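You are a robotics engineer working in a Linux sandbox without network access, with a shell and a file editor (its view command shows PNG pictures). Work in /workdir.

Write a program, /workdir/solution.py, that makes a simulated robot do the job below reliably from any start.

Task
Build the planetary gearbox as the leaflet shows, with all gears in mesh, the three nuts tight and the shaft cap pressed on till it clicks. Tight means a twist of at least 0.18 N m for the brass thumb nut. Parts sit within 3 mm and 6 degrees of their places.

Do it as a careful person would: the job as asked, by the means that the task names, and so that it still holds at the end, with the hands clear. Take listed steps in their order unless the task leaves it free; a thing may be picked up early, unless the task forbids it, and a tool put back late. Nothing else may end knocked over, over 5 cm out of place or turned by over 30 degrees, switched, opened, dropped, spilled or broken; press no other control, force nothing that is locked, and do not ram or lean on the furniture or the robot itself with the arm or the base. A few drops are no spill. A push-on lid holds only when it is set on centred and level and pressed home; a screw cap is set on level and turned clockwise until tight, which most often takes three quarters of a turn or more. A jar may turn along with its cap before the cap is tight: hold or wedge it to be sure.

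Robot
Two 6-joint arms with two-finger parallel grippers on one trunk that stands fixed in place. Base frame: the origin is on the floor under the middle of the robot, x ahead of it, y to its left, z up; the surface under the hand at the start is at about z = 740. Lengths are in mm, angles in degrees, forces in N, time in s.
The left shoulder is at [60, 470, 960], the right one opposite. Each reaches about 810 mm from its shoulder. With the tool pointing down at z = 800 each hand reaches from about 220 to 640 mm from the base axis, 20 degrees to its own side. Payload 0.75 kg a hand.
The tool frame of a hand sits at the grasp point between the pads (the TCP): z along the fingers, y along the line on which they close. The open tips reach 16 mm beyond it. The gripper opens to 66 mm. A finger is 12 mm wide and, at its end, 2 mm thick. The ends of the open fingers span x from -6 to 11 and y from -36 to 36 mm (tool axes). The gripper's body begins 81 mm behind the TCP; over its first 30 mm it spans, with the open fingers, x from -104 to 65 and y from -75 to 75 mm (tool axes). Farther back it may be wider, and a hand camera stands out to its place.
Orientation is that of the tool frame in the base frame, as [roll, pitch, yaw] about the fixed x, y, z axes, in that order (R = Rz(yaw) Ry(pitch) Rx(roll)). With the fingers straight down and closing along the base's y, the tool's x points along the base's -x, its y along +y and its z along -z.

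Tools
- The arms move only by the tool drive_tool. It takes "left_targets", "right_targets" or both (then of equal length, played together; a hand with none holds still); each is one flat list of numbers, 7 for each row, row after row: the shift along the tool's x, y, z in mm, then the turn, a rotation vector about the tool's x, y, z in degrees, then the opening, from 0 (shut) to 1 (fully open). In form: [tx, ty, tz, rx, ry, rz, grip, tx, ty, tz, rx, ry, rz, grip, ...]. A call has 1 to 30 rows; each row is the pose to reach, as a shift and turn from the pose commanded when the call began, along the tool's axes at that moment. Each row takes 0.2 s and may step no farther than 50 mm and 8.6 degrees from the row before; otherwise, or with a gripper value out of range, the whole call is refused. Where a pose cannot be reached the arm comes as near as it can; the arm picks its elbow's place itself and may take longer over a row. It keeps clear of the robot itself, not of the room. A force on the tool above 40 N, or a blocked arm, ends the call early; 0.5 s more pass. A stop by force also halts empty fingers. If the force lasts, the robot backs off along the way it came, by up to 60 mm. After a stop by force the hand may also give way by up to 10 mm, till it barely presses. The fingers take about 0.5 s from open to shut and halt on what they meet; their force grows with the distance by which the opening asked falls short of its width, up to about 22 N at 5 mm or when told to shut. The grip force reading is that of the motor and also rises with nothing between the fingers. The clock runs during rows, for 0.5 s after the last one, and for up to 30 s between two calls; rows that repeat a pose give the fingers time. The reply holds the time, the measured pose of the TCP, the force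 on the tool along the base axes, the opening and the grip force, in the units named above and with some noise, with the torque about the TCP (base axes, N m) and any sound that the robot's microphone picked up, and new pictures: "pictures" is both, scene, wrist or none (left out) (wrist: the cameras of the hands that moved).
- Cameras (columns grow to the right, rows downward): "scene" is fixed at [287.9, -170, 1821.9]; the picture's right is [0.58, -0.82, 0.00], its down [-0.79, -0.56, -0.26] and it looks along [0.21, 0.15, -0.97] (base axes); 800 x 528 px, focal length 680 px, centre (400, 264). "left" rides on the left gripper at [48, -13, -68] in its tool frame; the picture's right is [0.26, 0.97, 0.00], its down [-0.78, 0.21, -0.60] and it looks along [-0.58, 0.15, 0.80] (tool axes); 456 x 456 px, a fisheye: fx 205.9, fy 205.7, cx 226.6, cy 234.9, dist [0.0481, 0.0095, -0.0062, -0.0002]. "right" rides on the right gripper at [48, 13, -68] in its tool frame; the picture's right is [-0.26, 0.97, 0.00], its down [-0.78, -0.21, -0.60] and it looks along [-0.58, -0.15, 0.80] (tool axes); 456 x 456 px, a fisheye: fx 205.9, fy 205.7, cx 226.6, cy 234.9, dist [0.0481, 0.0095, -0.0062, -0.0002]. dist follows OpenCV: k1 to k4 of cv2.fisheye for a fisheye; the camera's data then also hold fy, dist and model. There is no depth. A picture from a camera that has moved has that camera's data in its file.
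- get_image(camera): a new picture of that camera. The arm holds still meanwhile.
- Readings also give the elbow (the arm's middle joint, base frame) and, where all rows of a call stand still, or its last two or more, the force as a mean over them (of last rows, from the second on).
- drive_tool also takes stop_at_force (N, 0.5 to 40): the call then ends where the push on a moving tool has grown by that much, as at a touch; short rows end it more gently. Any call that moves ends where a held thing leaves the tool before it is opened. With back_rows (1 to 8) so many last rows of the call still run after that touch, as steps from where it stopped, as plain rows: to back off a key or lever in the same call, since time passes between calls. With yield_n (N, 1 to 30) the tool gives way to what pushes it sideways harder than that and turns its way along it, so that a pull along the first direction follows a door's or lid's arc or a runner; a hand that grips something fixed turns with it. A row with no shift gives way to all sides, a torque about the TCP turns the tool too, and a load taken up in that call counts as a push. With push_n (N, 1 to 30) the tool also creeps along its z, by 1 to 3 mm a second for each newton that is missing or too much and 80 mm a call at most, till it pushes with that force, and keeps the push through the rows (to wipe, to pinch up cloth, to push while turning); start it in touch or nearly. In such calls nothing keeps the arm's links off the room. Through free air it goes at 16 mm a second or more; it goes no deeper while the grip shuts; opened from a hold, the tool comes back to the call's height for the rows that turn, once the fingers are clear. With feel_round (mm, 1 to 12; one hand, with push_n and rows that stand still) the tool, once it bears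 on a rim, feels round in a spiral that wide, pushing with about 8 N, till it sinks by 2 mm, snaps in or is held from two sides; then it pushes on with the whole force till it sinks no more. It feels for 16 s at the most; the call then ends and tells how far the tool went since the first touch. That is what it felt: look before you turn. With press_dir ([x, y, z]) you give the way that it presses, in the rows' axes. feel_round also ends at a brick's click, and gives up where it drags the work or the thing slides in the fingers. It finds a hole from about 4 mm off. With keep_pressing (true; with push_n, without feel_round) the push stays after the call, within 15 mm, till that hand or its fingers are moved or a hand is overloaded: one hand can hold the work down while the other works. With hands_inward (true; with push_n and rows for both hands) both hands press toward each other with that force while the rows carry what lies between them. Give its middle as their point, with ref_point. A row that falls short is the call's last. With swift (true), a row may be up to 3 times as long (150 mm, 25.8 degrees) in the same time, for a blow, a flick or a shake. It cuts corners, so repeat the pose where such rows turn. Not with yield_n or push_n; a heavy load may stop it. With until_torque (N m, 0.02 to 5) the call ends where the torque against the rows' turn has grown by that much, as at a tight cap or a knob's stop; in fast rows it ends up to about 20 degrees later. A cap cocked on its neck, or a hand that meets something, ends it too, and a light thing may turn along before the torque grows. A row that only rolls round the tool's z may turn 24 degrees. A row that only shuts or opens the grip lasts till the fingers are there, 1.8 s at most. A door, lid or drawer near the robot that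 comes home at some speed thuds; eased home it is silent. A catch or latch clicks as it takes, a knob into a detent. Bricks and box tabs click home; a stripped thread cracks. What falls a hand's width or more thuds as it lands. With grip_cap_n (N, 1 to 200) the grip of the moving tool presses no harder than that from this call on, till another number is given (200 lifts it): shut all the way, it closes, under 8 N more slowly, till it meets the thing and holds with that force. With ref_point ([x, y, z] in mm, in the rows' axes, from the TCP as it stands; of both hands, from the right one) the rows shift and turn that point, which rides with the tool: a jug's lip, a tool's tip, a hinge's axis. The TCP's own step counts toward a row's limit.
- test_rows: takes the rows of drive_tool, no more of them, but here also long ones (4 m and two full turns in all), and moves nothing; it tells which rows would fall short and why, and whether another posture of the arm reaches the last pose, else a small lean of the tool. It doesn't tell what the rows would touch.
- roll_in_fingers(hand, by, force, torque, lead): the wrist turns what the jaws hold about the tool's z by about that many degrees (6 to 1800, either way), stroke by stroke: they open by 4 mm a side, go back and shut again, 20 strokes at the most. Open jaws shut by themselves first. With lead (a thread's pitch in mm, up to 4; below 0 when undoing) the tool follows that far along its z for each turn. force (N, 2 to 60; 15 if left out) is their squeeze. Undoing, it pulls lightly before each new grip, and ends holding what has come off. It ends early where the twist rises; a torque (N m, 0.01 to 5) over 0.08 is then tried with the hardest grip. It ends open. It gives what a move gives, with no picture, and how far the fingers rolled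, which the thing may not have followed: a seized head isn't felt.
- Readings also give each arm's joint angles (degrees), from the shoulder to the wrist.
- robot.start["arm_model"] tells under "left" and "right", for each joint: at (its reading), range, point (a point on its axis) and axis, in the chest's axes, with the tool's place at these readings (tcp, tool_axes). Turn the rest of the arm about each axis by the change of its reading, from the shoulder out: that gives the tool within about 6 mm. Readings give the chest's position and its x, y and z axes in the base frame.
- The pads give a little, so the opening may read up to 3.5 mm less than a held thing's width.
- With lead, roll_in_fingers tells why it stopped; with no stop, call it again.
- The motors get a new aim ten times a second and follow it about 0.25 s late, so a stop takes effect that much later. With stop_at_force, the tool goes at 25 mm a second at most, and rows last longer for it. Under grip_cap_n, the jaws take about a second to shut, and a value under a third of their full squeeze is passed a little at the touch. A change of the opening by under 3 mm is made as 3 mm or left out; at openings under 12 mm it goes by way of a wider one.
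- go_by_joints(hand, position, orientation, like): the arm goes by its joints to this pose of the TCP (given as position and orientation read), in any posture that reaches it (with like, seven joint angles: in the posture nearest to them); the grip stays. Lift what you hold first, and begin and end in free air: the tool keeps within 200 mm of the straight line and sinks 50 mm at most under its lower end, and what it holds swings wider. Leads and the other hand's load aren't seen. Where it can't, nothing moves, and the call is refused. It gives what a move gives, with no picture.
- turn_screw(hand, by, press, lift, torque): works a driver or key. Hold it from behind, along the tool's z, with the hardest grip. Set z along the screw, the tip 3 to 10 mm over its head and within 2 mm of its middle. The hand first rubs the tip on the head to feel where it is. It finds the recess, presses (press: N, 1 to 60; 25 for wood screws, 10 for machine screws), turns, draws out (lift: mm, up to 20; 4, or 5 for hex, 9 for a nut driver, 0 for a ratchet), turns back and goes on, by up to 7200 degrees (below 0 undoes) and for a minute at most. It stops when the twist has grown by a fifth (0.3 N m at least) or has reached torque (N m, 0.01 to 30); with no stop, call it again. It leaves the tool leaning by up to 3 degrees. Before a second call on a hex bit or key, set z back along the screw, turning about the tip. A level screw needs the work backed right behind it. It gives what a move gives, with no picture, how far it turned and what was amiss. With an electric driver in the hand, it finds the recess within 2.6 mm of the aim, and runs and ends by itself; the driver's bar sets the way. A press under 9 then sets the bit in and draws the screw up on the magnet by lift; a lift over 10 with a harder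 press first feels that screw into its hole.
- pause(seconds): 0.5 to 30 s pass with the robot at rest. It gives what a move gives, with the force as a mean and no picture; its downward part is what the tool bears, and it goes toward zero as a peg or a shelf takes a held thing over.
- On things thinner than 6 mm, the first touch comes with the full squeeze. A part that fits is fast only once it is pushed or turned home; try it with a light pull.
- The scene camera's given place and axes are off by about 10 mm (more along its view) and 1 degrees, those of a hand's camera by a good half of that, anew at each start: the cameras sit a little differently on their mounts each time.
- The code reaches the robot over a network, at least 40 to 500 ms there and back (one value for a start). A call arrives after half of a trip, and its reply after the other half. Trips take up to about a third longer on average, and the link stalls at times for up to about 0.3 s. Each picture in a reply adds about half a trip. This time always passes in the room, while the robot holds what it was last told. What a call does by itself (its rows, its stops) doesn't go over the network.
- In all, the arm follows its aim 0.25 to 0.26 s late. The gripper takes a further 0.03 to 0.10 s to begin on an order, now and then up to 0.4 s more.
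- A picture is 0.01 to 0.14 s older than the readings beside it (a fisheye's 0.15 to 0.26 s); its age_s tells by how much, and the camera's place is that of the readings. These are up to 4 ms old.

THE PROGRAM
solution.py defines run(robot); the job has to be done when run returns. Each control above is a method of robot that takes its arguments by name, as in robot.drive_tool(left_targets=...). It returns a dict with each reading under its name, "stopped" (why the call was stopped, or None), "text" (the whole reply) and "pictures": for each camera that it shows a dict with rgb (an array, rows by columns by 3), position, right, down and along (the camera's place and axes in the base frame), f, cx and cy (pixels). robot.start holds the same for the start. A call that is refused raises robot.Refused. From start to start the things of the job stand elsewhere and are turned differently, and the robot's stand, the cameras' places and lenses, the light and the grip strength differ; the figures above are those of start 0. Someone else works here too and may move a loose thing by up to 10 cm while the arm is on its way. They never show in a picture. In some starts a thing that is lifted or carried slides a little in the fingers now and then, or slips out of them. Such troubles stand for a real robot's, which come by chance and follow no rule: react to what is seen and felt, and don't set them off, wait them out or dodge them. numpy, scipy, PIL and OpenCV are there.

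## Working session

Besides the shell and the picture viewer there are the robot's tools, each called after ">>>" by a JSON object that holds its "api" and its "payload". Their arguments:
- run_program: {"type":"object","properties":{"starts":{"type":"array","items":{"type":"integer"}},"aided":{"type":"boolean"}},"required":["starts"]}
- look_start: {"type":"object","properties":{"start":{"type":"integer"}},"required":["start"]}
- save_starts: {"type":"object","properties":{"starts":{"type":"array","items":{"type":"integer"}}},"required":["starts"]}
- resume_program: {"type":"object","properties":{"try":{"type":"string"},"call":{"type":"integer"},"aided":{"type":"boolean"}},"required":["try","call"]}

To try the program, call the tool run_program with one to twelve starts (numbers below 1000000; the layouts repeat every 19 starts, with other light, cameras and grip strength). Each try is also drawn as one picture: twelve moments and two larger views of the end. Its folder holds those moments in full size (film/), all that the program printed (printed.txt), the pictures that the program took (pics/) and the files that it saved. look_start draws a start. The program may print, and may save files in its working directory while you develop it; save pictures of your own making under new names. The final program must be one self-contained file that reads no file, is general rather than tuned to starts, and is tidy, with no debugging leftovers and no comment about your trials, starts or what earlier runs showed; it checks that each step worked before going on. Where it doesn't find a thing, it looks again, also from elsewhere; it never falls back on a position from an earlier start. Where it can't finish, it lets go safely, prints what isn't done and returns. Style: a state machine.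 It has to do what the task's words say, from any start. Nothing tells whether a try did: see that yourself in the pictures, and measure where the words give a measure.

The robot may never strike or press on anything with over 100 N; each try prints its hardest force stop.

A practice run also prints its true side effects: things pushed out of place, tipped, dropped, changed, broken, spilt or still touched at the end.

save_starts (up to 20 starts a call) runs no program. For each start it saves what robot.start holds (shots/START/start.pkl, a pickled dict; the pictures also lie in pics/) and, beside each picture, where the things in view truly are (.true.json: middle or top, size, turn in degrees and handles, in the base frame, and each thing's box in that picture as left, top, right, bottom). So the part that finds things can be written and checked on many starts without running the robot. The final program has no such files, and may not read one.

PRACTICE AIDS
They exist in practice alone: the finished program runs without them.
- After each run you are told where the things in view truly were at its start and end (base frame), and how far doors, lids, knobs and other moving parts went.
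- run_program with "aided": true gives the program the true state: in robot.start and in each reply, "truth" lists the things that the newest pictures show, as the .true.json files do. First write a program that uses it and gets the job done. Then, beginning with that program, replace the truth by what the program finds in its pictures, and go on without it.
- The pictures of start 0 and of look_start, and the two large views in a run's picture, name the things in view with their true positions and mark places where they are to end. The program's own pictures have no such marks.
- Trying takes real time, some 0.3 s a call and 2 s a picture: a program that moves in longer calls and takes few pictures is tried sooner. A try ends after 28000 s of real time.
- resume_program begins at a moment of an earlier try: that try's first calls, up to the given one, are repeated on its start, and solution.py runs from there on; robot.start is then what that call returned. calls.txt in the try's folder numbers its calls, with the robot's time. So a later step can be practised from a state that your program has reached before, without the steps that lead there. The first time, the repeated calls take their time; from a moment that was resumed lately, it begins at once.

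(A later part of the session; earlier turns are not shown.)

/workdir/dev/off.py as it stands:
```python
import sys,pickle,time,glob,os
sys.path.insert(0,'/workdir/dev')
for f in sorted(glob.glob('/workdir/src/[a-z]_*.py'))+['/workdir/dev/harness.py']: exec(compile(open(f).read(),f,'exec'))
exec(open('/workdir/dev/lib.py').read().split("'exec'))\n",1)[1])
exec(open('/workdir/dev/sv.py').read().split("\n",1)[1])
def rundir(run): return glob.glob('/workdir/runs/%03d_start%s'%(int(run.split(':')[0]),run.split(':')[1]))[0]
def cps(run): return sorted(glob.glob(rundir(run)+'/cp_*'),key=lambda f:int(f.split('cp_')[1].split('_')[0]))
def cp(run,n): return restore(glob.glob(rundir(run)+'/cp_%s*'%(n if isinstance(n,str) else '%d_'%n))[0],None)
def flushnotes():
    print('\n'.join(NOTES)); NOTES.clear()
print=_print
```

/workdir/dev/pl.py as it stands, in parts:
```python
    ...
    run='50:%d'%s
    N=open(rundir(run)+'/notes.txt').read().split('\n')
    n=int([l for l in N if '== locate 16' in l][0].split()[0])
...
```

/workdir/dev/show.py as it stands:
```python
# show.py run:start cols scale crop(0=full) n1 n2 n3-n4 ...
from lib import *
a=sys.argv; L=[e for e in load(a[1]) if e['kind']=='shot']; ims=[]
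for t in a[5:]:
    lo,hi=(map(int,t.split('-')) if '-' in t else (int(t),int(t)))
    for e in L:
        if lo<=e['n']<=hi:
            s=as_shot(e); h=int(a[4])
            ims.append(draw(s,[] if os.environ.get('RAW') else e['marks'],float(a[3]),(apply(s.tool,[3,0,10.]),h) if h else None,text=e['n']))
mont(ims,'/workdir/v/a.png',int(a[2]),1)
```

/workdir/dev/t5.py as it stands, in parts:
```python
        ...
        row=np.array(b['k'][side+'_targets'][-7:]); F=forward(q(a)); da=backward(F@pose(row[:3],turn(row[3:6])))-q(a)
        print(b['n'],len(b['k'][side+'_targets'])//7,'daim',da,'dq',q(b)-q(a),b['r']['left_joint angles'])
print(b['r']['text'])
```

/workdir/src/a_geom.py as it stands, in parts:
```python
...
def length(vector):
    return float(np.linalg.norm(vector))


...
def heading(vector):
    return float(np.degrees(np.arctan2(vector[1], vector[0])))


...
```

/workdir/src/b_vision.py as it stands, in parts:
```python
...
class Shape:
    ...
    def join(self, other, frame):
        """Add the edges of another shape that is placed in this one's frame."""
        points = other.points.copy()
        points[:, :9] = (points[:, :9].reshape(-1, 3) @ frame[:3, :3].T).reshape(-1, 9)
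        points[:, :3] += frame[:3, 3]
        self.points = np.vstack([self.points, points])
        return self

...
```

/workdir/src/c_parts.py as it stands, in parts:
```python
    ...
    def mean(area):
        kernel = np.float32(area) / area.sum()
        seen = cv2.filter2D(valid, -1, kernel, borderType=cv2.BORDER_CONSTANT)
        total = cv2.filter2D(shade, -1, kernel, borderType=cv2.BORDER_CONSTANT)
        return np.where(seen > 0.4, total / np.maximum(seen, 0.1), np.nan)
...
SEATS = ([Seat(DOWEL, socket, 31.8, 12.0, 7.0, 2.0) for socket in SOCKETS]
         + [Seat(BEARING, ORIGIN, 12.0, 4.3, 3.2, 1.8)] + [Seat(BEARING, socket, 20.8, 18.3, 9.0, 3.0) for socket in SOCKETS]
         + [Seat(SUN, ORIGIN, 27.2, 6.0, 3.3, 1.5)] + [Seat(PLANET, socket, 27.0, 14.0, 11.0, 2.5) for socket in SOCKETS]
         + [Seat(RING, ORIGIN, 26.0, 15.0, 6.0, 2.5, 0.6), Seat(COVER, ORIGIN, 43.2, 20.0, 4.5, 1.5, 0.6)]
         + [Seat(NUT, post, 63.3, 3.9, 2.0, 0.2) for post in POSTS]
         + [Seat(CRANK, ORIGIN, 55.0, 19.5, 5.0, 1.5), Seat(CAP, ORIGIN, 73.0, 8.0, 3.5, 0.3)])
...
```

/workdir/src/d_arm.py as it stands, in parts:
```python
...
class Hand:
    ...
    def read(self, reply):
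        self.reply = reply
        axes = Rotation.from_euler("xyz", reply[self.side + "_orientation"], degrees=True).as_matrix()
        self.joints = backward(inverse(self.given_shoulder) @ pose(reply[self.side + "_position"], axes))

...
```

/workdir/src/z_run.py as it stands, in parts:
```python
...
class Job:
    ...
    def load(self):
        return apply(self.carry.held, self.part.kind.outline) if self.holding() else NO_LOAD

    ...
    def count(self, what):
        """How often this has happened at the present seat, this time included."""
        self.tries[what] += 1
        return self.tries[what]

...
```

```bash
cd /workdir/dev && cat > t1.py <<'E'
from off import *
for run in ['55:%d'%s for s in (39,41,43,46,50,51)]+['50:%d'%s for s in (2,4,7,15)]:
    L=[e for e in load(run) if e['kind']=='shot' and e.get('truth')]
    best=max(L[-8:],key=lambda e:len(e['truth']['things'] if isinstance(e['truth'],dict) else e['truth']))
    t=best['truth']; th=t['things'] if isinstance(t,dict) else t
    base=[x for e in L[-30:] for x in (e['truth']['things'] if isinstance(e['truth'],dict) else e['truth']) if 'base' in x['name']]
    b=base[-1] if base else None
    print(run, b and (b['centre'],b['yaw'],b['tilt']))
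    c=np.array(b['centre']) if b else 0
    print('   ',*['%s r%.0f a%.0f z%d t%d |'%(x['name'].split()[-1] if 'gear' not in x['name'] else x['name'].split()[0],length((np.array(x['centre'])-c)[:2]),heading(np.array(x['centre'])-c),x['centre'][2],x['tilt']) for x in th])
E
python3 t1.py
cat > t2.py <<'E'
from off import *
import re
rows=[]
for d in sorted(glob.glob('/workdir/runs/05[05]_start*')):
    run=d.split('/')[-1].replace('_start',':')
    try: L={e['n']:e for e in load(run) if e['kind']=='call'}
    except Exception: continue
    step=None
    for l in open(d+'/notes.txt'):
        m=re.match(r'\s*(\d+) == insert (\d+) (\w+)',l)
        if m: n,step,side=int(m[1]),int(m[2]),m[3]
        m=re.match(r'\s*(\d+)\s+lowered to (\S+) owed (\S+):',l)
        if m:
            q=L[n]['r'][side+'_joint angles']; o=L[n]['r'][side+'_orientation']
            lean=np.degrees(np.arccos(-Rotation.from_euler('xyz',o,degrees=True).as_matrix()[2,2]))
            rows.append((SEATS[step].kind.name+('0' if step==3 else ''),q[3],lean,l.count('J'),float(m[2])>SEATS[step].entered,int(m[1])-n))
import collections
for kind in dict.fromkeys(r[0] for r in rows):
    out=[]
    for lo,hi in ((0,45),(45,55),(55,65),(65,75),(75,200)):
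        R=[r for r in rows if r[0]==kind and lo<=r[1]<hi]
        if R: out.append('q3<%d n%d J%.1f fail%d calls%.0f'%(hi,len(R),np.mean([r[3] for r in R]),sum(r[4] for r in R),np.mean([r[5] for r in R])))
    print(kind,' | '.join(out))
E
python3 t2.py
```

```text
55:39 None
    dowel r557 a-2 z775 t0 | planet r557 a-2 z778 t0 | dowel r559 a4 z775 t1 | planet r560 a4 z778 t0 | dowel r611 a1 z775 t2 | planet r612 a1 z778 t0 | bearing r557 a-2 z775 t0 | bearing r559 a4 z775 t0 | bearing r611 a1 z775 t0 | bearing r576 a1 z767 t0 | sun r576 a1 z792 t0 | ring r575 a1 z778 t0 | cover r557 a1 z797 t0 | crank r591 a-0 z820 t3 | nut r617 a7 z815 t0 | nut r500 a1 z815 t0 |
55:41 None
    dowel r505 a-2 z775 t0 | planet r505 a-2 z778 t0 | dowel r507 a5 z775 t0 | planet r507 a5 z778 t0 | dowel r559 a1 z775 t0 | planet r559 a1 z778 t0 | bearing r505 a-2 z775 t0 | bearing r507 a5 z775 t0 | bearing r559 a1 z775 t0 | bearing r523 a1 z767 t0 | sun r522 a1 z792 t3 | ring r523 a1 z778 t0 | cover r504 a1 z797 t0 | crank r513 a-1 z819 t7 | nut r565 a8 z815 t0 | nut r448 a1 z815 t0 |
55:43 None
    dowel r513 a9 z775 t1 | planet r514 a9 z778 t0 | dowel r525 a15 z775 t0 | planet r525 a15 z778 t0 | dowel r571 a11 z775 t1 | planet r571 a11 z778 t0 | bearing r513 a9 z775 t0 | bearing r525 a15 z775 t0 | bearing r571 a11 z775 t0 | bearing r536 a12 z767 t0 | sun r536 a12 z792 t0 | ring r536 a12 z778 t0 | cover r543 a10 z797 t0 | crank r546 a10 z820 t2 | nut r463 a13 z815 t0 | nut r588 a17 z815 t0 |
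55:46 None
    dowel r505 a-2 z775 t1 | planet r505 a-2 z778 t0 | dowel r506 a5 z775 t1 | planet r506 a5 z778 t0 | dowel r558 a1 z775 t0 | planet r559 a1 z778 t0 | bearing r505 a-2 z775 t0 | bearing r506 a5 z775 t0 | bearing r558 a1 z775 t0 | bearing r523 a1 z767 t0 | sun r522 a1 z792 t1 | ring r523 a1 z778 t0 | cover r503 a1 z797 t0 | crank r505 a0 z819 t5 | nut r563 a8 z815 t0 | nut r447 a1 z815 t0 |
55:50 None
    dowel r506 a-2 z775 t0 | planet r507 a-2 z778 t0 | dowel r507 a5 z775 t0 | planet r560 a1 z778 t0 | dowel r560 a1 z775 t0 | planet r508 a5 z778 t0 | bearing r507 a-2 z775 t0 | bearing r508 a5 z775 t0 | bearing r560 a1 z775 t0 | bearing r524 a1 z767 t0 | sun r524 a1 z792 t1 | ring r525 a1 z778 t0 | cover r505 a1 z797 t0 | crank r520 a-1 z819 t5 | nut r449 a1 z815 t0 | nut r565 a8 z815 t0 |
55:51 None
    dowel r507 a-2 z775 t0 | planet r506 a-2 z778 t0 | dowel r507 a5 z775 t0 | planet r507 a5 z778 t0 | dowel r560 a1 z775 t0 | planet r560 a1 z778 t0 | bearing r506 a-2 z775 t0 | bearing r508 a5 z775 t0 | bearing r524 a1 z767 t0 | sun r523 a1 z792 t4 | ring r524 a1 z778 t0 | cover r504 a1 z797 t0 | crank r509 a-1 z819 t8 | nut r449 a1 z815 t0 | nut r565 a-5 z815 t0 | cap r566 a-43 z755 t0 |
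50:2 None
    dowel r505 a-2 z775 t0 | planet r505 a-2 z778 t0 | dowel r507 a5 z775 t0 | planet r508 a5 z778 t0 | dowel r559 a1 z775 t0 | planet r559 a1 z778 t0 | bearing r505 a-2 z775 t0 | bearing r508 a5 z775 t0 | bearing r559 a1 z775 t0 | bearing r523 a1 z767 t0 | sun r523 a1 z792 t0 | ring r525 a1 z778 t0 | cover r504 a1 z797 t0 | crank r538 a-0 z820 t3 | nut r566 a8 z815 t0 | nut r448 a1 z815 t0 |
50:4 None
    dowel r553 a-2 z775 t0 | planet r553 a-2 z778 t0 | dowel r555 a4 z775 t0 | planet r555 a4 z778 t0 | dowel r608 a1 z775 t1 | planet r608 a1 z778 t0 | bearing r553 a-2 z775 t0 | bearing r555 a4 z775 t0 | bearing r608 a1 z775 t0 | bearing r572 a1 z767 t0 | sun r572 a1 z792 t2 | ring r571 a1 z778 t0 | cover r553 a1 z797 t0 | crank r568 a-1 z819 t6 | nut r614 a7 z815 t0 | nut r497 a1 z815 t0 |
50:7 None
    dowel r512 a9 z775 t1 | planet r527 a16 z778 t0 | dowel r526 a16 z775 t2 | planet r511 a9 z778 t0 | dowel r571 a11 z775 t0 | planet r571 a11 z778 t0 | bearing r512 a9 z775 t0 | bearing r526 a16 z775 t0 | bearing r571 a11 z775 t0 | bearing r535 a12 z767 t0 | sun r535 a12 z792 t0 | ring r536 a12 z778 t0 | cover r541 a10 z797 t0 | crank r553 a13 z820 t3 | nut r462 a14 z815 t0 | nut r563 a5 z815 t0 |
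50:15 None
    dowel r505 a-2 z775 t0 | planet r504 a-2 z778 t0 | dowel r508 a5 z775 t0 | planet r560 a1 z778 t0 | dowel r559 a1 z775 t1 | planet r507 a5 z778 t0 | bearing r505 a-2 z775 t0 | bearing r559 a1 z775 t0 | bearing r524 a1 z767 t0 | sun r523 a1 z792 t1 | ring r523 a1 z778 t0 | cover r504 a1 z797 t0 | crank r524 a-1 z820 t4 | nut r567 a7 z815 t0 | nut r448 a1 z815 t0 | nut r563 a-6 z815 t0 |
dowel q3<55 n31 J4.9 fail2 calls15 | q3<65 n7 J6.1 fail2 calls16 | q3<75 n11 J5.3 fail0 calls17 | q3<200 n23 J7.3 fail0 calls19
bearing0 q3<55 n5 J1.4 fail0 calls11 | q3<65 n8 J0.5 fail0 calls10 | q3<75 n1 J1.0 fail0 calls8 | q3<200 n8 J1.4 fail0 calls11
bearing q3<45 n6 J9.7 fail1 calls19 | q3<55 n22 J6.1 fail0 calls17 | q3<65 n7 J14.9 fail0 calls28 | q3<75 n18 J5.3 fail1 calls18 | q3<200 n15 J6.3 fail0 calls19
sun gear q3<55 n3 J1.3 fail0 calls11 | q3<75 n11 J1.2 fail0 calls13 | q3<200 n8 J1.0 fail0 calls11
planet gear q3<45 n22 J5.4 fail0 calls16 | q3<55 n19 J7.8 fail2 calls18 | q3<65 n15 J5.3 fail0 calls16 | q3<75 n8 J3.9 fail0 calls16 | q3<200 n23 J5.8 fail11 calls16
ring gear q3<55 n2 J12.5 fail0 calls22 | q3<65 n3 J6.7 fail0 calls17 | q3<75 n7 J10.0 fail0 calls22 | q3<200 n7 J5.4 fail0 calls17
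cover q3<45 n15 J14.9 fail3 calls27 | q3<55 n1 J0.0 fail0 calls12 | q3<200 n5 J11.4 fail0 calls26
nut q3<45 n11 J1.1 fail0 calls8 | q3<55 n13 J2.2 fail0 calls11 | q3<65 n12 J3.4 fail1 calls13 | q3<75 n9 J1.8 fail0 calls12 | q3<200 n12 J2.0 fail0 calls12
crank q3<45 n5 J8.0 fail3 calls15 | q3<55 n9 J11.0 fail6 calls23 | q3<65 n17 J13.9 fail6 calls27 | q3<75 n5 J11.4 fail1 calls24 | q3<200 n5 J8.2 fail0 calls21
cap q3<45 n3 J2.7 fail0 calls12 | q3<55 n7 J1.7 fail0 calls10 | q3<65 n1 J0.0 fail0 calls15
```

```bash
cd /workdir && awk '/== choose 9/{f=1} f' runs/055_start49/notes.txt | grep -v -e ' base ' -e '  near' | cut -c1-260 | head -90
```

```text
 392 == choose 9 left t 695.5
 392 == locate 9 left t 695.5
 397   sighted 0.74 [-86.  310.    5.5]
 397   measured [-86.05 309.62   7.28] lean 0.0 yaw 9.95 0.99 387
 397 == take 9 left t 717.3
 397   carry left 4.99  [-19.  31.  31.] lean 22 width 39.5 [  2.  23. 126. -48.  22. -84.] [ -33.   39.   87.  -15.   32. -147.]
 403   beside 0.63
 404   gripped 0.63 37.7
 406   in hand [-0.43 -1.72  0.69 -1.04  1.11 -0.92] 0.89 131
 406 == hover 9 left t 731.3
 407   in hand [-0.65 -2.22  0.7  -1.03  1.15 -0.78] 0.88 129
 407   seated sun gear [-0.48 -0.    0.31] 0.63 81
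 407   seated planet gear [-0.03 -0.08  0.14] 0.96 135
 407   seated dowel [-0.    0.59  2.84] 0.97 31
 407   seated dowel [ 0.   -0.29 -0.08] 0.81 26
 407   seated dowel [-0.   -0.16  0.12] 0.41 13
 409   in hand [-0.31 -2.2   0.61 -1.02  1.2  -0.65] 0.91 134
 409 == insert 9 left t 737.2
 429   lowered to 10.0 owed 6.3: 18.7(-1.9 0.6) 17.2(0.0 -0.3) 15.1(0.7 -0.6) 15.2(-0.3 -0.4) 15.2(-0.7 -0.3) 15.1(-0.8 -0.3) 15.0(0.1 0.2) 14.6(0.2 0.1) 12.2(0.6 -0.1) 12.1(0.2 0.2) 11.6(-0.2 -0.1) J 11.4(-1.8 -1.1) J 11.0(-1.4 -1.4) J 11.3(-1.3 -0.6) J 10.7(
 432 == check 9 left t 765.7
 435   result [ 2.   -0.9   4.61] lean 0.27 yaw 18.61 0.28 106
 435 PRINT planet gear: it is not in its seat
 435 !! it is not in its seat
 435 == search 9 left t 772.3
 438   search
 438 == check 9 left t 779.5
 441   result [ 1.98 -0.35  5.95] lean 0.17 yaw 18.28 0.29 111
 441 PRINT planet gear: it is not in its seat
 441 !! it is not in its seat
 441 == search 9 left t 786.2
 444   search
 444 == survey 9 left t 793.3
 463 cover 0.34@95,-328 0.13@27,-330
 463 ring gear 0.50@167,351
 463 crank 0.48@109,-150 0.19@109,-184
 463 planet gear 0.69@-84,383
 463 cap 0.15@-248,-274
 463 nut 0.65@-88,-322 0.62@-90,-216 0.62@-90,-260 0.28@-178,-526
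 463 == choose 9 right t 841.7
 463 == locate 9 right t 841.7
 467   sighted 0.73 [-86.63 383.37   5.5 ]
 467   measured [-86.33 384.38   7.51] lean 0.0 yaw 9.81 0.99 381
 467 == take 9 left t 859.9
 467   carry left 4.74  [-19.  30.  32.] lean 28 width 39.5 [ 18.  25. 126. -58.  30. -59.] [ -29.   39.   88.  -34.   34. -111.]
 472   beside 0.53
 473   gripped 0.53 38.0
 475   in hand [-0.09 -0.41 -0.64 -0.3   0.19 -0.96] 0.87 128
 475 == hover 9 left t 872.8
 476   in hand [-0.47 -0.46 -0.63 -0.3   0.21 -0.71] 0.85 125
 476   seated sun gear [-2.91  0.66  0.02] 0.62 79
 476   seated planet gear [0.8  0.81 0.33] 0.94 130
 476   seated dowel [0.   0.14 0.15] 1.0 32
 476   seated dowel [-0.   -0.86  0.11] 0.09 3
 476   seated dowel [-0.    0.11  0.4 ] 0.28 9
 478   in hand [-0.15 -0.28 -0.56 -0.25  0.25 -0.4 ] 0.96 141
 478 == insert 9 left t 879.3
 483   lowered to 22.7 owed 16.6: 23.4(-2.7 2.3) 22.9(-3.2 3.0) 22.7(-3.4 3.4)
 485 == hover 9 left t 885.5
 486   in hand [-0.46 -0.78 -0.67 -0.29  0.21 -0.59] 0.88 130
 486   seated sun gear [ 0.38  0.26 -0.  ] 0.58 77
 486   seated planet gear [19.89  0.07 -0.01] 0.93 129
 486   seated dowel [ 0.   -0.04  0.08] 1.0 32
 486   seated dowel [-0.   -0.14  0.13] 0.09 3
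 486   seated dowel [-0.    0.23  0.15] 0.34 11
 488   in hand [-0.25 -0.75 -0.48 -0.26  0.22 -0.45] 0.97 143
 488 == insert 9 left t 891.2
 498   lowered to 12.7 owed 6.8: 13.1(0.8 -0.0) 13.0(0.8 0.1) 12.7(0.4 0.5) J 12.7(-2.1 0.3) J 12.6(-1.0 -0.6) J 12.7(-1.7 -0.3) J 12.7(-0.0 -0.7) J 12.7(-0.4 -0.6)
 500 == hover 9 left t 907.5
 501   in hand [-0.78 -1.25 -0.54 -0.3   0.19 -0.58] 0.93 136
 501   seated sun gear [15.18  0.27 -0.38] 0.62 81
 501   seated planet gear [ 6.63  0.27 -0.68] 0.91 127
 501   seated dowel [-0.    0.13 -0.03] 1.0 32
 501   seated dowel [ 0.    0.74 -0.41] 0.56 18
 501   seated dowel [ 0.    0.36 -0.25] 0.28 9
 503   in hand [-0.52 -1.18 -0.47 -0.27  0.26 -0.52] 0.89 131
 503 == insert 9 left t 912.9
 518   lowered to 12.5 owed 7.1: 17.1(-1.1 1.1) 16.3(-0.2 0.9) 16.0(-0.1 -0.1) 15.3(-0.2 0.0) 14.4(-0.0 0.0) 12.6(-0.4 0.1) 12.3(-0.8 0.6) 12.6(-1.3 1.0) J 12.8(-0.9 1.5) J 12.6(0.0 1.5) J 12.6(-0.8 1.7) J 12.5(-1.3 1.0) J 12.5(0.1 -0.1)
 520 PRINT planet gear: it does not go in
 520 !! it does not go in
 520 == put_aside 9 left t 933.3
 520 == lay_down 9 left t 933.3
 521   in hand [-1.34 -1.68 -0.47 -0.35  0.32 -0.67] 0.97 142
 529   laid -2.88
 532 == locate 9 left t 947.0
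 535   sighted 0.75 [ -68.68 -111.26    5.5 ]
 535   measured [ -68.64 -111.53    2.91] lean 0.0 yaw -4.52 0.98 372
 535 == take 9 left t 953.8
 535   carry left 3.08  [-19.  30.  31.] lean 28 width 39.5 [ -47.   50.   74.  -17.   29. -149.] [ -31.   38.   91.  -31.   29. -122.]
 540   beside -1.84
 545   beside 0.76
```

```bash
cd /workdir/dev; grep -n 'lowered' ../runs/055_start49/notes.txt | sed -n 10p | cut -c1-700; python3 show.py 55:49 4 1.9 90 407 409 433-435 476 486 501; cat > t1.py <<'E'
from off import *
last=None
for e in load('55:49'):
    if e['kind']=='shot' and e.get('truth') and 380<e['n']<545:
        t=e['truth']; th=t['things'] if isinstance(t,dict) else t
        row=[(x['name'].split()[-1] if 'gear' not in x['name'] else x['name'].split()[0],*x['centre'],x['tilt']) for x in th if length(np.array(x['centre'][:2])-(507,141))<12]
        if row!=last and row: print(e['n'],row)
        last=row or last
E
python3 t1.py
```

```text
317: 429   lowered to 10.0 owed 6.3: 18.7(-1.9 0.6) 17.2(0.0 -0.3) 15.1(0.7 -0.6) 15.2(-0.3 -0.4) 15.2(-0.7 -0.3) 15.1(-0.8 -0.3) 15.0(0.1 0.2) 14.6(0.2 0.1) 12.2(0.6 -0.1) 12.1(0.2 0.2) 11.6(-0.2 -0.1) J 11.4(-1.8 -1.1) J 11.0(-1.4 -1.4) J 11.3(-1.3 -0.6) J 10.7(-0.0 -0.3) J 10.8(-0.2 0.1) J 10.3(-0.0 -0.7) J 10.0(0.3 -1.5)
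390 [('dowel', 507.0, 141.0, 775.0, 0), ('bearing', 507.0, 141.0, 775.0, 0)]
409 [('dowel', 507.0, 141.0, 775.0, 0), ('planet', 510.0, 138.0, 804.0, 1), ('bearing', 507.0, 141.0, 775.0, 0)]
433 [('dowel', 506.0, 141.0, 775.0, 1), ('planet', 506.0, 143.0, 787.0, 22), ('bearing', 507.0, 140.0, 775.0, 0)]
455 [('planet', 506.0, 143.0, 787.0, 22), ('bearing', 507.0, 140.0, 775.0, 0)]
476 [('dowel', 507.0, 141.0, 775.0, 1), ('planet', 506.0, 143.0, 787.0, 22), ('bearing', 507.0, 140.0, 775.0, 0)]
478 [('planet', 510.0, 139.0, 804.0, 1), ('dowel', 507.0, 140.0, 775.0, 0), ('planet', 506.0, 143.0, 789.0, 3), ('bearing', 507.0, 141.0, 775.0, 0)]
486 [('dowel', 506.0, 141.0, 775.0, 0), ('planet', 506.0, 143.0, 787.0, 22), ('bearing', 506.0, 140.0, 775.0, 0)]
488 [('planet', 507.0, 139.0, 803.0, 1), ('dowel', 507.0, 140.0, 775.0, 3), ('planet', 507.0, 143.0, 789.0, 1), ('bearing', 507.0, 140.0, 775.0, 0)]
501 [('dowel', 507.0, 140.0, 775.0, 2), ('planet', 507.0, 140.0, 778.0, 0), ('bearing', 507.0, 140.0, 775.0, 0)]
503 [('planet', 510.0, 137.0, 802.0, 1), ('dowel', 507.0, 140.0, 775.0, 2), ('planet', 507.0, 140.0, 778.0, 0), ('bearing', 507.0, 140.0, 775.0, 0)]
521 [('planet', 507.0, 140.0, 778.0, 0), ('bearing', 507.0, 140.0, 775.0, 0)]
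533 [('dowel', 507.0, 140.0, 775.0, 0), ('planet', 507.0, 140.0, 778.0, 0), ('bearing', 507.0, 140.0, 775.0, 0)]
534 [('planet', 507.0, 140.0, 778.0, 0), ('bearing', 507.0, 140.0, 775.0, 0)]
```

View /workdir/v/a.png

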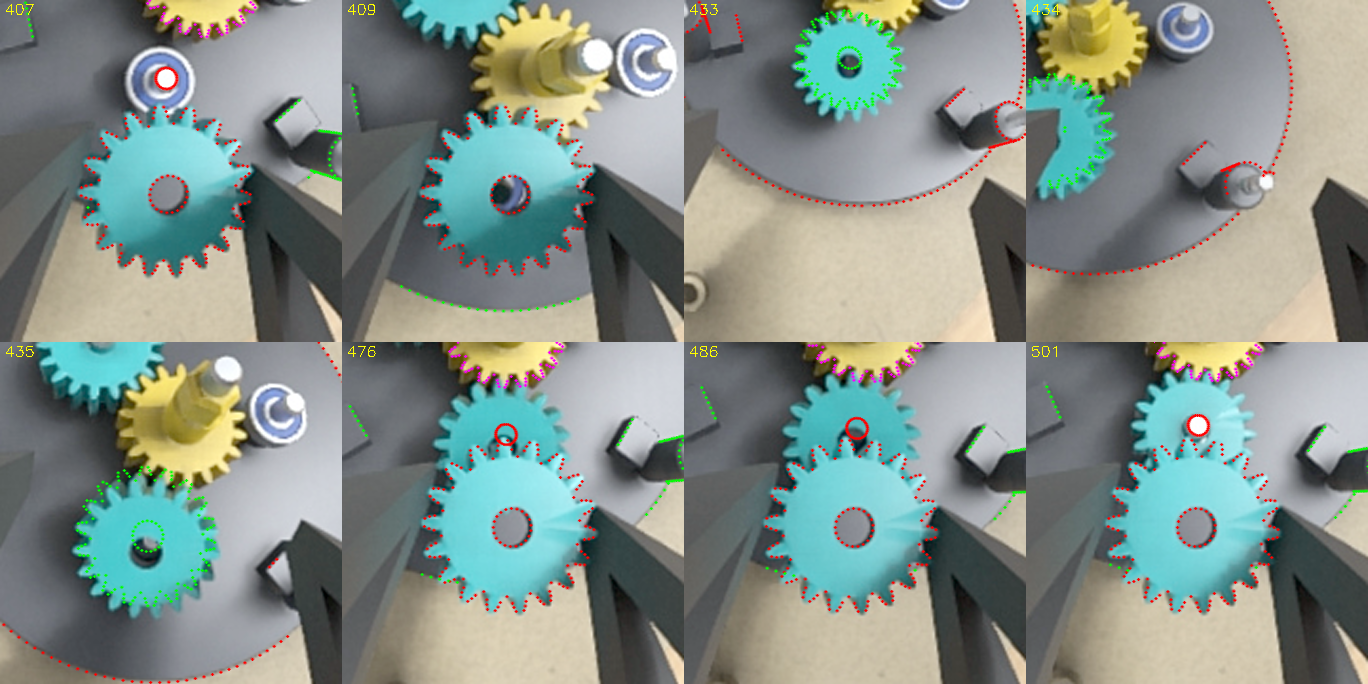

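```bash
cd /workdir && awk '/== choose 17/{f=1} f' runs/055_start47/notes.txt | grep -v -e ' base ' -e seated | cut -c1-260 | head -40; echo ----; awk '/== choose 2/{f=1} f' runs/055_start55/notes.txt | grep -v -e ' base ' -e seated -e '  near' | cut -c1-420 | head -50; for s in 41 50; do grep -B6 -A14 'left the tool\|slipped' runs/055_start$s/notes.txt | grep -v -e ' base ' -e seated -e PRINT | cut -c1-200; echo; done
```

```text
 763 == choose 17 right t 1356.5
 763 == locate 17 right t 1356.5
 766   sighted 0.45 [-124.  -404.     6.5]
 766   measured [-125.46 -403.49    5.16] lean 0.0 yaw -0.0 0.89 152
 766 == take 17 right t 1366.5
 766   carry right 4.21  [-3. -1. 73.] lean 28 width 19 [ -3.  23. 129.  54.  34.  55.] [ 42.  56.  46.  15.  53. 149.]
 767   near [ 0.    1.02 -0.27  0.02] 1.0 57 tool [ 2.67 -1.73 26.48]
 768   near [ 0.    0.04 -0.23  0.09] 1.0 57 tool [-3.77 -1.93  9.24]
 771   beside -1.6
 772   gripped -1.6 17.9
 774   in hand [-0.16  0.29  0.15  0.77  0.88  1.59] 0.59 29
 774 == hover 17 right t 1378.2
 775   in hand [-0.18  0.28  0.15  0.52  0.88  2.21] 0.63 32
 777   in hand [-0.14  0.29  0.15  0.65  0.77  2.84] 0.57 29
 777 == insert 17 right t 1384.5
 783   lowered to 0.0 owed 1.6: 5.1(0.9 -0.0) 4.1(0.6 0.2) J 2.2(0.3 1.0) 0.0(0.2 1.6)
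 786 == check 17 right t 1394.3
 789   result [ 0.12 -0.31  4.35] lean 0.08 yaw -2.24 0.56 90
 789 PRINT cap: it does not sit right
 789 !! it does not sit right
 789 == take 17 right t 1399.9
 789   carry right 2.41  [-3. -0. 74.] lean 37 width 19 [ 43.  48.  64.  15.  33. 156.] [ 40.  52.  58.  29.  42. 131.]
 790   near [-0.   -0.4   0.01  0.  ] 0.44 25 tool [-1.48 -2.03 21.89]
 791   near [ 0.    0.07 -0.23  0.  ] 0.44 25 tool [-0.47 -1.76 10.99]
 794   beside -0.56
 795   gripped -0.56 0.0
 795 PRINT cap: the fingers have not got it
 795 !! the fingers have not got it
 795 == recover 17 right t 1407.4
 797 == check 17 right t 1410.5
 800   result [-2.26  0.67 -0.86] lean 0.03 yaw -2.24 0.19 33
 800 PRINT cap: it is not in its seat
 800 !! it is not in its seat
 800 == search 17 right t 1415.9
 804   search
 804 == check 17 left t 1428.8
 807   result [-0.07 -0.65  9.05] lean 0.03 yaw -2.24 0.2 34
 807 PRINT cap: it is not in its seat
 807 !! it is not in its seat
 807 == search 17 left t 1435.0
----
 217 == choose 2 left t 466.2
 217 == locate 2 left t 466.2
 220   sighted 0.47 [-132.17  414.67   21.5 ]
 220   measured [-132.08  417.1    21.97] lean 0.0 yaw 0.0 0.44 42
 220 PRINT dowel: its edges do not show clearly
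 220 !! its edges do not show clearly
 220 == search 2 left t 476.3
 223   search 0.35@-130,412 0.31@-136,326 0.30@-204,590
 223 == locate 2 left t 483.9
 226   sighted 0.45 [-134.17  412.67   21.5 ]
 226   measured [-133.82  410.22   10.17] lean 0.0 yaw -0.0 0.36 35
 226 PRINT dowel: its edges do not show clearly
 226 !! its edges do not show clearly
 226 == search 2 left t 491.9
 229   search 0.33@-134,332 0.31@-134,346 0.30@-134,386
 229 == locate 2 left t 499.9
 232   sighted 0.53 [-136.17  322.67   21.5 ]
 232   measured [-135.38  319.83   18.82] lean 0.0 yaw -0.0 0.42 40
 232 PRINT dowel: its edges do not show clearly
 232 !! its edges do not show clearly
 232 == search 2 left t 508.0
 235   search 0.25@-136,386 0.24@-136,368 0.24@-118,310
 235 == survey 2 left t 515.6
 254 cover 0.32@94,-329 0.13@26,-331
 254 ring gear 0.53@166,334
 254 crank 0.46@156,-81 0.18@154,-113
 254 sun gear 0.55@112,200
 254 planet gear 0.72@-89,184 0.71@-85,310 0.53@-181,166
 254 bearing 0.62@-17,390 0.56@-15,210 0.56@-17,270 0.53@-17,330
 254 cap 0.56@-65,-331
 254 nut 0.67@-89,-215 0.64@-91,-385 0.31@-145,-259 0.24@-177,-525
 254 dowel 0.30@360,-303 0.30@-181,-103
 254 == choose 2 right t 568.8
 254 == locate 2 right t 568.8
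 257   sighted 0.2 [ 356.24 -301.41   21.5 ]
 257   measured [ 365.37 -298.34   13.39] lean 0.0 yaw 0.0 0.23 22
 257 PRINT dowel: its edges do not show clearly
 257 !! its edges do not show clearly
 257 == search 2 right t 583.9
 260   search 0.40@144,-275 0.32@146,-389 0.29@358,-245
 260 == locate 2 right t 590.1
 263   sighted 0.16 [ 136.24 -279.41   21.5 ]
 263   measured [ 134.62 -273.24    8.22] lean 0.0 yaw -0.0 0.31 30
 263 PRINT dowel: its edges do not show clearly
 263 !! its edges do not show clearly
 263 == search 2 right t 597.4
 266   search 0.23@246,-243 0.22@208,-241 0.22@358,-239
 266 == locate 2 right t 604.8
 270   sighted 0.36 [-187.76 -111.41   21.5 ]
 270   measured [-186.05 -111.02   28.74] lean 0.0 yaw 0.0 0.25 24
 663 == take 15 right t 1335.9
 663   carry right 5.52  [ 37. -64.  64.] lean 37 width 26 [ 13.  39. 102.  12.  76.  19.] [ 31.  60.  43.  34.  62. 113.]
 664   near [-0.    1.7  -0.22 -0.01] 0.59 55 tool [ 1.57 -0.26 23.86]
 665   near [-0.    0.08 -0.73 -0.03] 0.57 54 tool [1.31 0.22 9.79]
 668   beside 0.09
 669   gripped 0.09 24.6
 671 !! stopped in row 1 (right hand): the held thing left the tool
 671 == recover 15 right t 1351.5
 673 == search 15 right t 1354.7
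 676   search 0.58@-182,-368 0.21@-262,-498 0.20@-184,-516
 676 == locate 15 right t 1364.9
 679   sighted 0.59 [-186.6  -368.43    5.5 ]
 679   measured [-185.44 -367.22   -2.38] lean 0.0 yaw -0.0 0.91 231
 679 == take 15 right t 1372.7
 679   carry right 10.94  [ 37. -64.  64.] lean 37 width 26 [22. 41. 99. -1. 80.  5.] [ 31.  59.  46.  34.  60. 114.]
 681   near [-0.    1.86  0.37 -0.01] 0.65 61 tool [ 1.    0.8  23.18]
 682   near [ 0.   -0.19  0.19 -0.01] 0.56 53 tool [ 1.28  0.5  10.52]
 686   beside -0.73
 687   gripped -0.73 24.6
 689   in hand [-0.1   0.06 -0.14 -0.36 -0.62 -0.63] 0.61 53
 689 == hover 15 right t 1391.7

 276   near [-0.   -0.02  0.25 -0.13] 0.69 110 tool [ 1.58  1.33 24.48]
 277   near [-0.   -0.15 -0.01 -0.16] 0.61 97 tool [-2.62  1.03  9.53]
 280   beside 0.45
 281   gripped 0.45 21.0
 283   in hand [ 0.13  0.93 -0.14  0.25 -0.38 -1.21] 0.67 107
 283 == hover 6 left t 504.6
 284 !! stopped in row 9 (left hand): the held thing left the tool
 284 == recover 6 left t 507.5
 286 == search 6 left t 509.9
 289   search 0.43@19,125
 289 == locate 6 left t 515.9
 293   sighted 0.49 [57.49 93.26 -1.5 ]
 293 !! it has been moved
 293 == locate 6 left t 530.2
 297   sighted 0.49 [59.49 93.26 -1.5 ]
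 297   measured [58.94 91.37 -3.64] lean 0.0 yaw -0.02 0.89 379
 297 == take 6 left t 545.7
 297   carry left 19.61  [-19. -31.  26.] lean 41 width 22 [-23.  70.  37. -44.  67. -87.] [ -40.   57.   59.  -42.   40. -108.]
 298   near [-0.    0.19 -0.38 -0.12] 0.67 107 tool [ 0.62 -1.35 25.81]
 299   near [-0.   -0.28  0.18 -0.14] 0.6 96 tool [-0.47 -1.05 10.5 ]
```

```bash
cd /workdir && awk '/== choose 2/{exit} /== choose 1/{f=1} f' runs/055_start55/notes.txt | grep -v -e ' base ' -e seated -e '  near' | cut -c1-520 | head -44; cd dev; cat > t1.py <<'E'
from off import *
def track(run,name,lo,hi,near=None):
  last=None
  for e in load(run):
    if e['kind']=='shot' and e.get('truth') and lo<e['n']<hi:
        t=e['truth']; th=t['things'] if isinstance(t,dict) else t
        row=sorted((*x['centre'],x['tilt']) for x in th if name in x['name'])
        if row!=last and row: print(e['n'],row)
        last=row or last
if __name__=='__main__':
  track('55:55','dowel',40,125); track('55:47','cap',760,830)
E
python3 t1.py; python3 show.py 55:47 4 2.2 70 775 777 787-791 798
```

```text
 171 == choose 1 left t 383.0
 171 == locate 1 left t 383.0
 174   sighted 0.66 [-96.17 138.67  21.5 ]
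 174   measured [-96.3  139.46  20.98] lean 0.0 yaw 0.0 0.85 76
 174 == take 1 left t 392.4
 174   carry left 4.33  [-19.  32.  33.] lean 28 width 8 [-33.  33. 106. -47.  27. -96.] [ -38.   49.   69.  -27.   39. -128.]
 179   beside 0.76
 180   gripped 0.76 6.7
 182   in hand [ 0.3   0.09 -0.27  0.39 -0.73 -0.68] 1.0 32
 182 == hover 1 left t 404.4
 183   in hand [ 0.3   0.09 -0.27  0.37 -0.72 -0.68] 1.0 32
 185   in hand [ 0.3   0.09 -0.27  0.38 -0.7  -0.68] 1.0 32
 185 == insert 1 left t 409.8
 211   lowered to 3.3 owed 6.3: 15.8(-2.1 0.8) 13.2(0.9 -0.2) 12.4(0.5 -1.1) 12.2(0.4 -1.1) 10.9(-0.1 -1.0) 11.2(-1.1 0.9) J 10.8(-0.4 -0.3) 10.7(-0.8 0.1) J 9.6(-0.7 0.0) J 9.3(-0.5 -0.0) J 9.2(-0.5 -0.1) J 8.9(-0.9 0.1) J 6.5(-0.5 -0.5) J 6.6(-0.3 -0.6) J 7.0(-0.3 -0.5) J 6.4(-0.4 -0.1) J 5.6(-0.1 -0.4) J 4.6(0.0 -0.4) J 4.2(-0.0 -0.6) J 4.7(-0.2 -0.1) J 4.1(-0.6 0.0) J 3.2(0.1 -0.3) J 3.5(0.1 -0.0) J 3.3(0.1 0.0)
 214 == check 1 left t 459.4
 217   result [0.21 0.64 0.42] lean 0.0 yaw 3.53 1.0 73
 217 == advance 1 left t 466.2
41 [(430.0, 150.0, 763.0, 0), (488.0, 150.0, 763.0, 0), (546.0, 150.0, 763.0, 0)]
54 [(430.0, 150.0, 763.0, 0), (488.0, 150.0, 763.0, 0), (545.0, 149.0, 793.0, 5)]
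55 [(430.0, 150.0, 763.0, 0), (488.0, 150.0, 763.0, 0), (552.0, 24.0, 794.0, 4)]
57 [(430.0, 150.0, 763.0, 0), (488.0, 150.0, 763.0, 0), (563.0, 9.0, 787.0, 4)]
64 [(430.0, 150.0, 763.0, 0), (488.0, 150.0, 763.0, 0), (553.0, 25.0, 797.0, 1)]
66 [(430.0, 150.0, 763.0, 0), (488.0, 150.0, 763.0, 0), (557.0, 11.0, 787.0, 1)]
73 [(430.0, 150.0, 763.0, 0), (488.0, 150.0, 763.0, 0), (552.0, 30.0, 798.0, 4)]
75 [(430.0, 150.0, 763.0, 0), (488.0, 150.0, 763.0, 0), (556.0, 11.0, 787.0, 4)]
83 [(430.0, 150.0, 763.0, 0), (488.0, 150.0, 763.0, 0), (549.0, 25.0, 797.0, 12)]
85 [(430.0, 150.0, 763.0, 0), (488.0, 150.0, 763.0, 0), (558.0, 11.0, 787.0, 12)]
93 [(332.0, -96.0, 779.0, 14), (430.0, 150.0, 763.0, 0), (488.0, 150.0, 763.0, 0)]
102 [(332.0, -109.0, 744.0, 90), (430.0, 150.0, 763.0, 0), (488.0, 150.0, 763.0, 0)]
```

View /workdir/v/a.png

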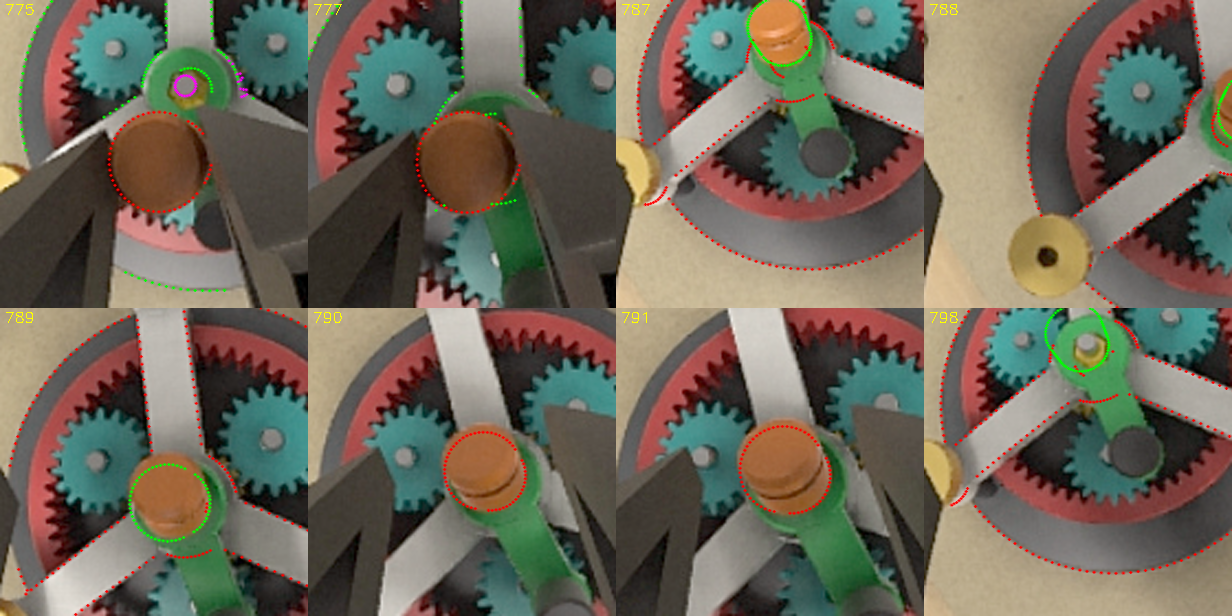

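```bash
cd /workdir && awk '/== choose 0/{f=1} f' runs/055_start55/notes.txt | grep -v -e seated -e '  near' | cut -c1-420 | head -52; cd dev; python3 show.py 55:55 4 3.6 42 54 55 57 64 66 73 75 83 85 93; python3 - <<'E'
from t1 import *
track('55:47','cap',700,860); track('55:47','orange',700,860)
for e in load('55:47'):
    if e['kind']=='call' and 776<e['n']<797: print(e['n'],e['r']['right_finger_gap'],e['r']['right_force'],e['r']['right_position'],[l for l in e['r']['text'].split('\n') if 'heard' in l])
E
```

```text
  41 == choose 0 right t 125.8
  41 == locate 0 right t 125.8
  45   sighted 0.63 [ 20.  140.   21.5]
  45   measured [ 19.58 140.5   20.52] lean 0.0 yaw -0.0 0.88 68
  45 == take 0 left t 145.4
  45   carry left 3.78  [36.  0. 34.] lean 33 width 8 [ -26.   43.   86.  -44.   28. -109.] [ -38.   59.   51.  -23.   39. -142.]
  51   beside -1.77
  52   gripped -1.77 6.7
  54   in hand [-0.27 -0.23 -0.21  0.72 -1.59  2.83] 0.3 9
  54 == hover 0 left t 158.1
  55   in hand [-0.27 -0.23 -0.21  0.72 -1.59  2.83] 0.38 11
  55   base [ 0.02  0.01 -0.02 -0.48  0.25 -0.21] 0.61 137
  57   in hand [-0.27 -0.23 -0.21  0.72 -1.59  2.83] 0.34 10
  57   base [ 0.01 -0.02 -0.1  -0.44  0.21 -0.31] 0.7 119
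  57 == insert 0 left t 165.2
  61   lowered to 21.6 owed 15.5: 21.8(-2.1 1.6) 21.6(-2.4 2.4)
  63 == hover 0 left t 171.6
  64   in hand [-0.27 -0.23 -0.21  4.25 -4.22  2.88] 0.56 15
  64   base [ 0.01  0.03 -0.25 -0.26  0.32 -0.24] 0.67 153
  66   in hand [-0.27 -0.23 -0.21  4.25 -4.22  2.88] 0.33 9
  66   base [ 0.02  0.01 -0.22 -0.43  0.59 -0.31] 0.64 109
  66 == insert 0 left t 176.6
  70   lowered to 21.4 owed 15.0: 21.6(-1.5 2.5) 21.4(-2.2 2.6)
  72 == hover 0 left t 182.9
  73   in hand [-0.27 -0.23 -0.21  4.1  -3.29  2.87] 0.5 13
  73   base [ 0.02  0.01 -0.19 -0.25  0.4  -0.01] 0.62 156
  75   in hand [-0.27 -0.23 -0.21  2.08  0.14  2.88] 0.48 12
  75   base [ 0.01  0.01 -0.22 -0.3   0.59 -0.25] 0.7 125
  75 == insert 0 left t 189.2
  80   lowered to 18.9 owed 14.1: 20.3(-1.7 2.9) 19.3(-2.8 2.7) 18.9(-2.9 2.2)
  82 == hover 0 left t 196.5
  83   in hand [-0.27 -0.23 -0.21  2.07 -0.38  2.88] 0.56 14
  83   base [-0.01  0.03 -0.25 -0.25  0.63 -0.12] 0.64 141
  85   in hand [-0.27 -0.23 -0.21  1.99 -0.42  2.88] 0.52 13
  85   base [ 0.    0.01 -0.22 -0.17  0.67 -0.27] 0.68 100
  85 == insert 0 left t 202.3
  90   lowered to 19.9 owed 15.0: 20.1(-1.6 1.7) 20.0(-2.4 1.8) 19.9(-2.8 2.0)
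  92 PRINT dowel: it does not go in
  92 !! it does not go in
  92 == put_aside 0 left t 209.6
  92 == lay_down 0 left t 209.6
  93   in hand [-0.27 -0.23 -0.21  2.37 -1.19  2.88] 0.56 14
  98   laid 5.39
 101 == locate 0 left t 222.8
 104   sighted 0.53 [-187.72 -114.32   21.5 ]
 104   measured [-190.33 -114.05   13.57] lean 0.0 yaw 0.0 0.19 15
 104 PRINT dowel: its edges do not show clearly
 104 !! its edges do not show clearly
 104 == search 0 left t 229.8
 108   search 0.18@-189,-137 0.17@-183,-125
 108 == survey 0 right t 242.7
 128 cover 0.34@95,-329 0.13@25,-331
777 17.9 [0.0, -0.2, 2.4] [515.9, 1.4, 847.1] []
778 17.9 [-7.2, -6.8, 0.3] [515.2, 0.7, 842.2] []
779 17.9 [-1.8, -2.0, 0.8] [516.0, 2.2, 842.7] []
780 17.9 [-6.5, -6.1, 0.2] [517.0, 2.0, 840.8] []
781 17.9 [-5.6, -5.8, 0.6] [517.4, 2.1, 839.8] []
782 17.9 [-7.1, -7.4, 0.6] [517.8, 2.0, 837.9] []
783 17.9 [-7.1, -6.5, 1.0] [518.2, 2.2, 835.7] []
784 17.9 [-6.5, -5.7, 0.2] [519.8, 4.4, 843.9] []
785 25.8 [-6.1, -5.6, -1.3] [518.8, 4.2, 843.6] []
786 25.8 [1.2, 0.7, -2.9] [519.7, 5.4, 872.2] []
787 65.7 [7.3, 5.2, -1.0] [498.0, -40.1, 890.9] []
788 65.7 [-4.9, -4.6, 0.7] [474.4, 10.7, 880.3] []
789 65.7 [-6.8, -6.4, -0.2] [524.2, 6.8, 865.9] []
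790 32.7 [7.7, 7.2, -3.0] [516.7, 1.7, 864.4] []
791 32.7 [-0.3, 1.1, 1.5] [517.1, 2.0, 853.5] []
792 32.7 [0.7, 1.4, 1.5] [517.0, 2.2, 849.0] []
793 32.7 [0.6, -0.3, 2.2] [516.6, 2.9, 845.3] []
794 32.7 [-1.9, -1.6, 1.9] [516.0, 2.7, 841.5] []
795 0.0 [-2.3, -2.9, 1.5] [515.0, 3.5, 840.6] []
796 6.1 [-0.6, -1.0, 0.5] [514.8, 3.4, 840.5] []
```

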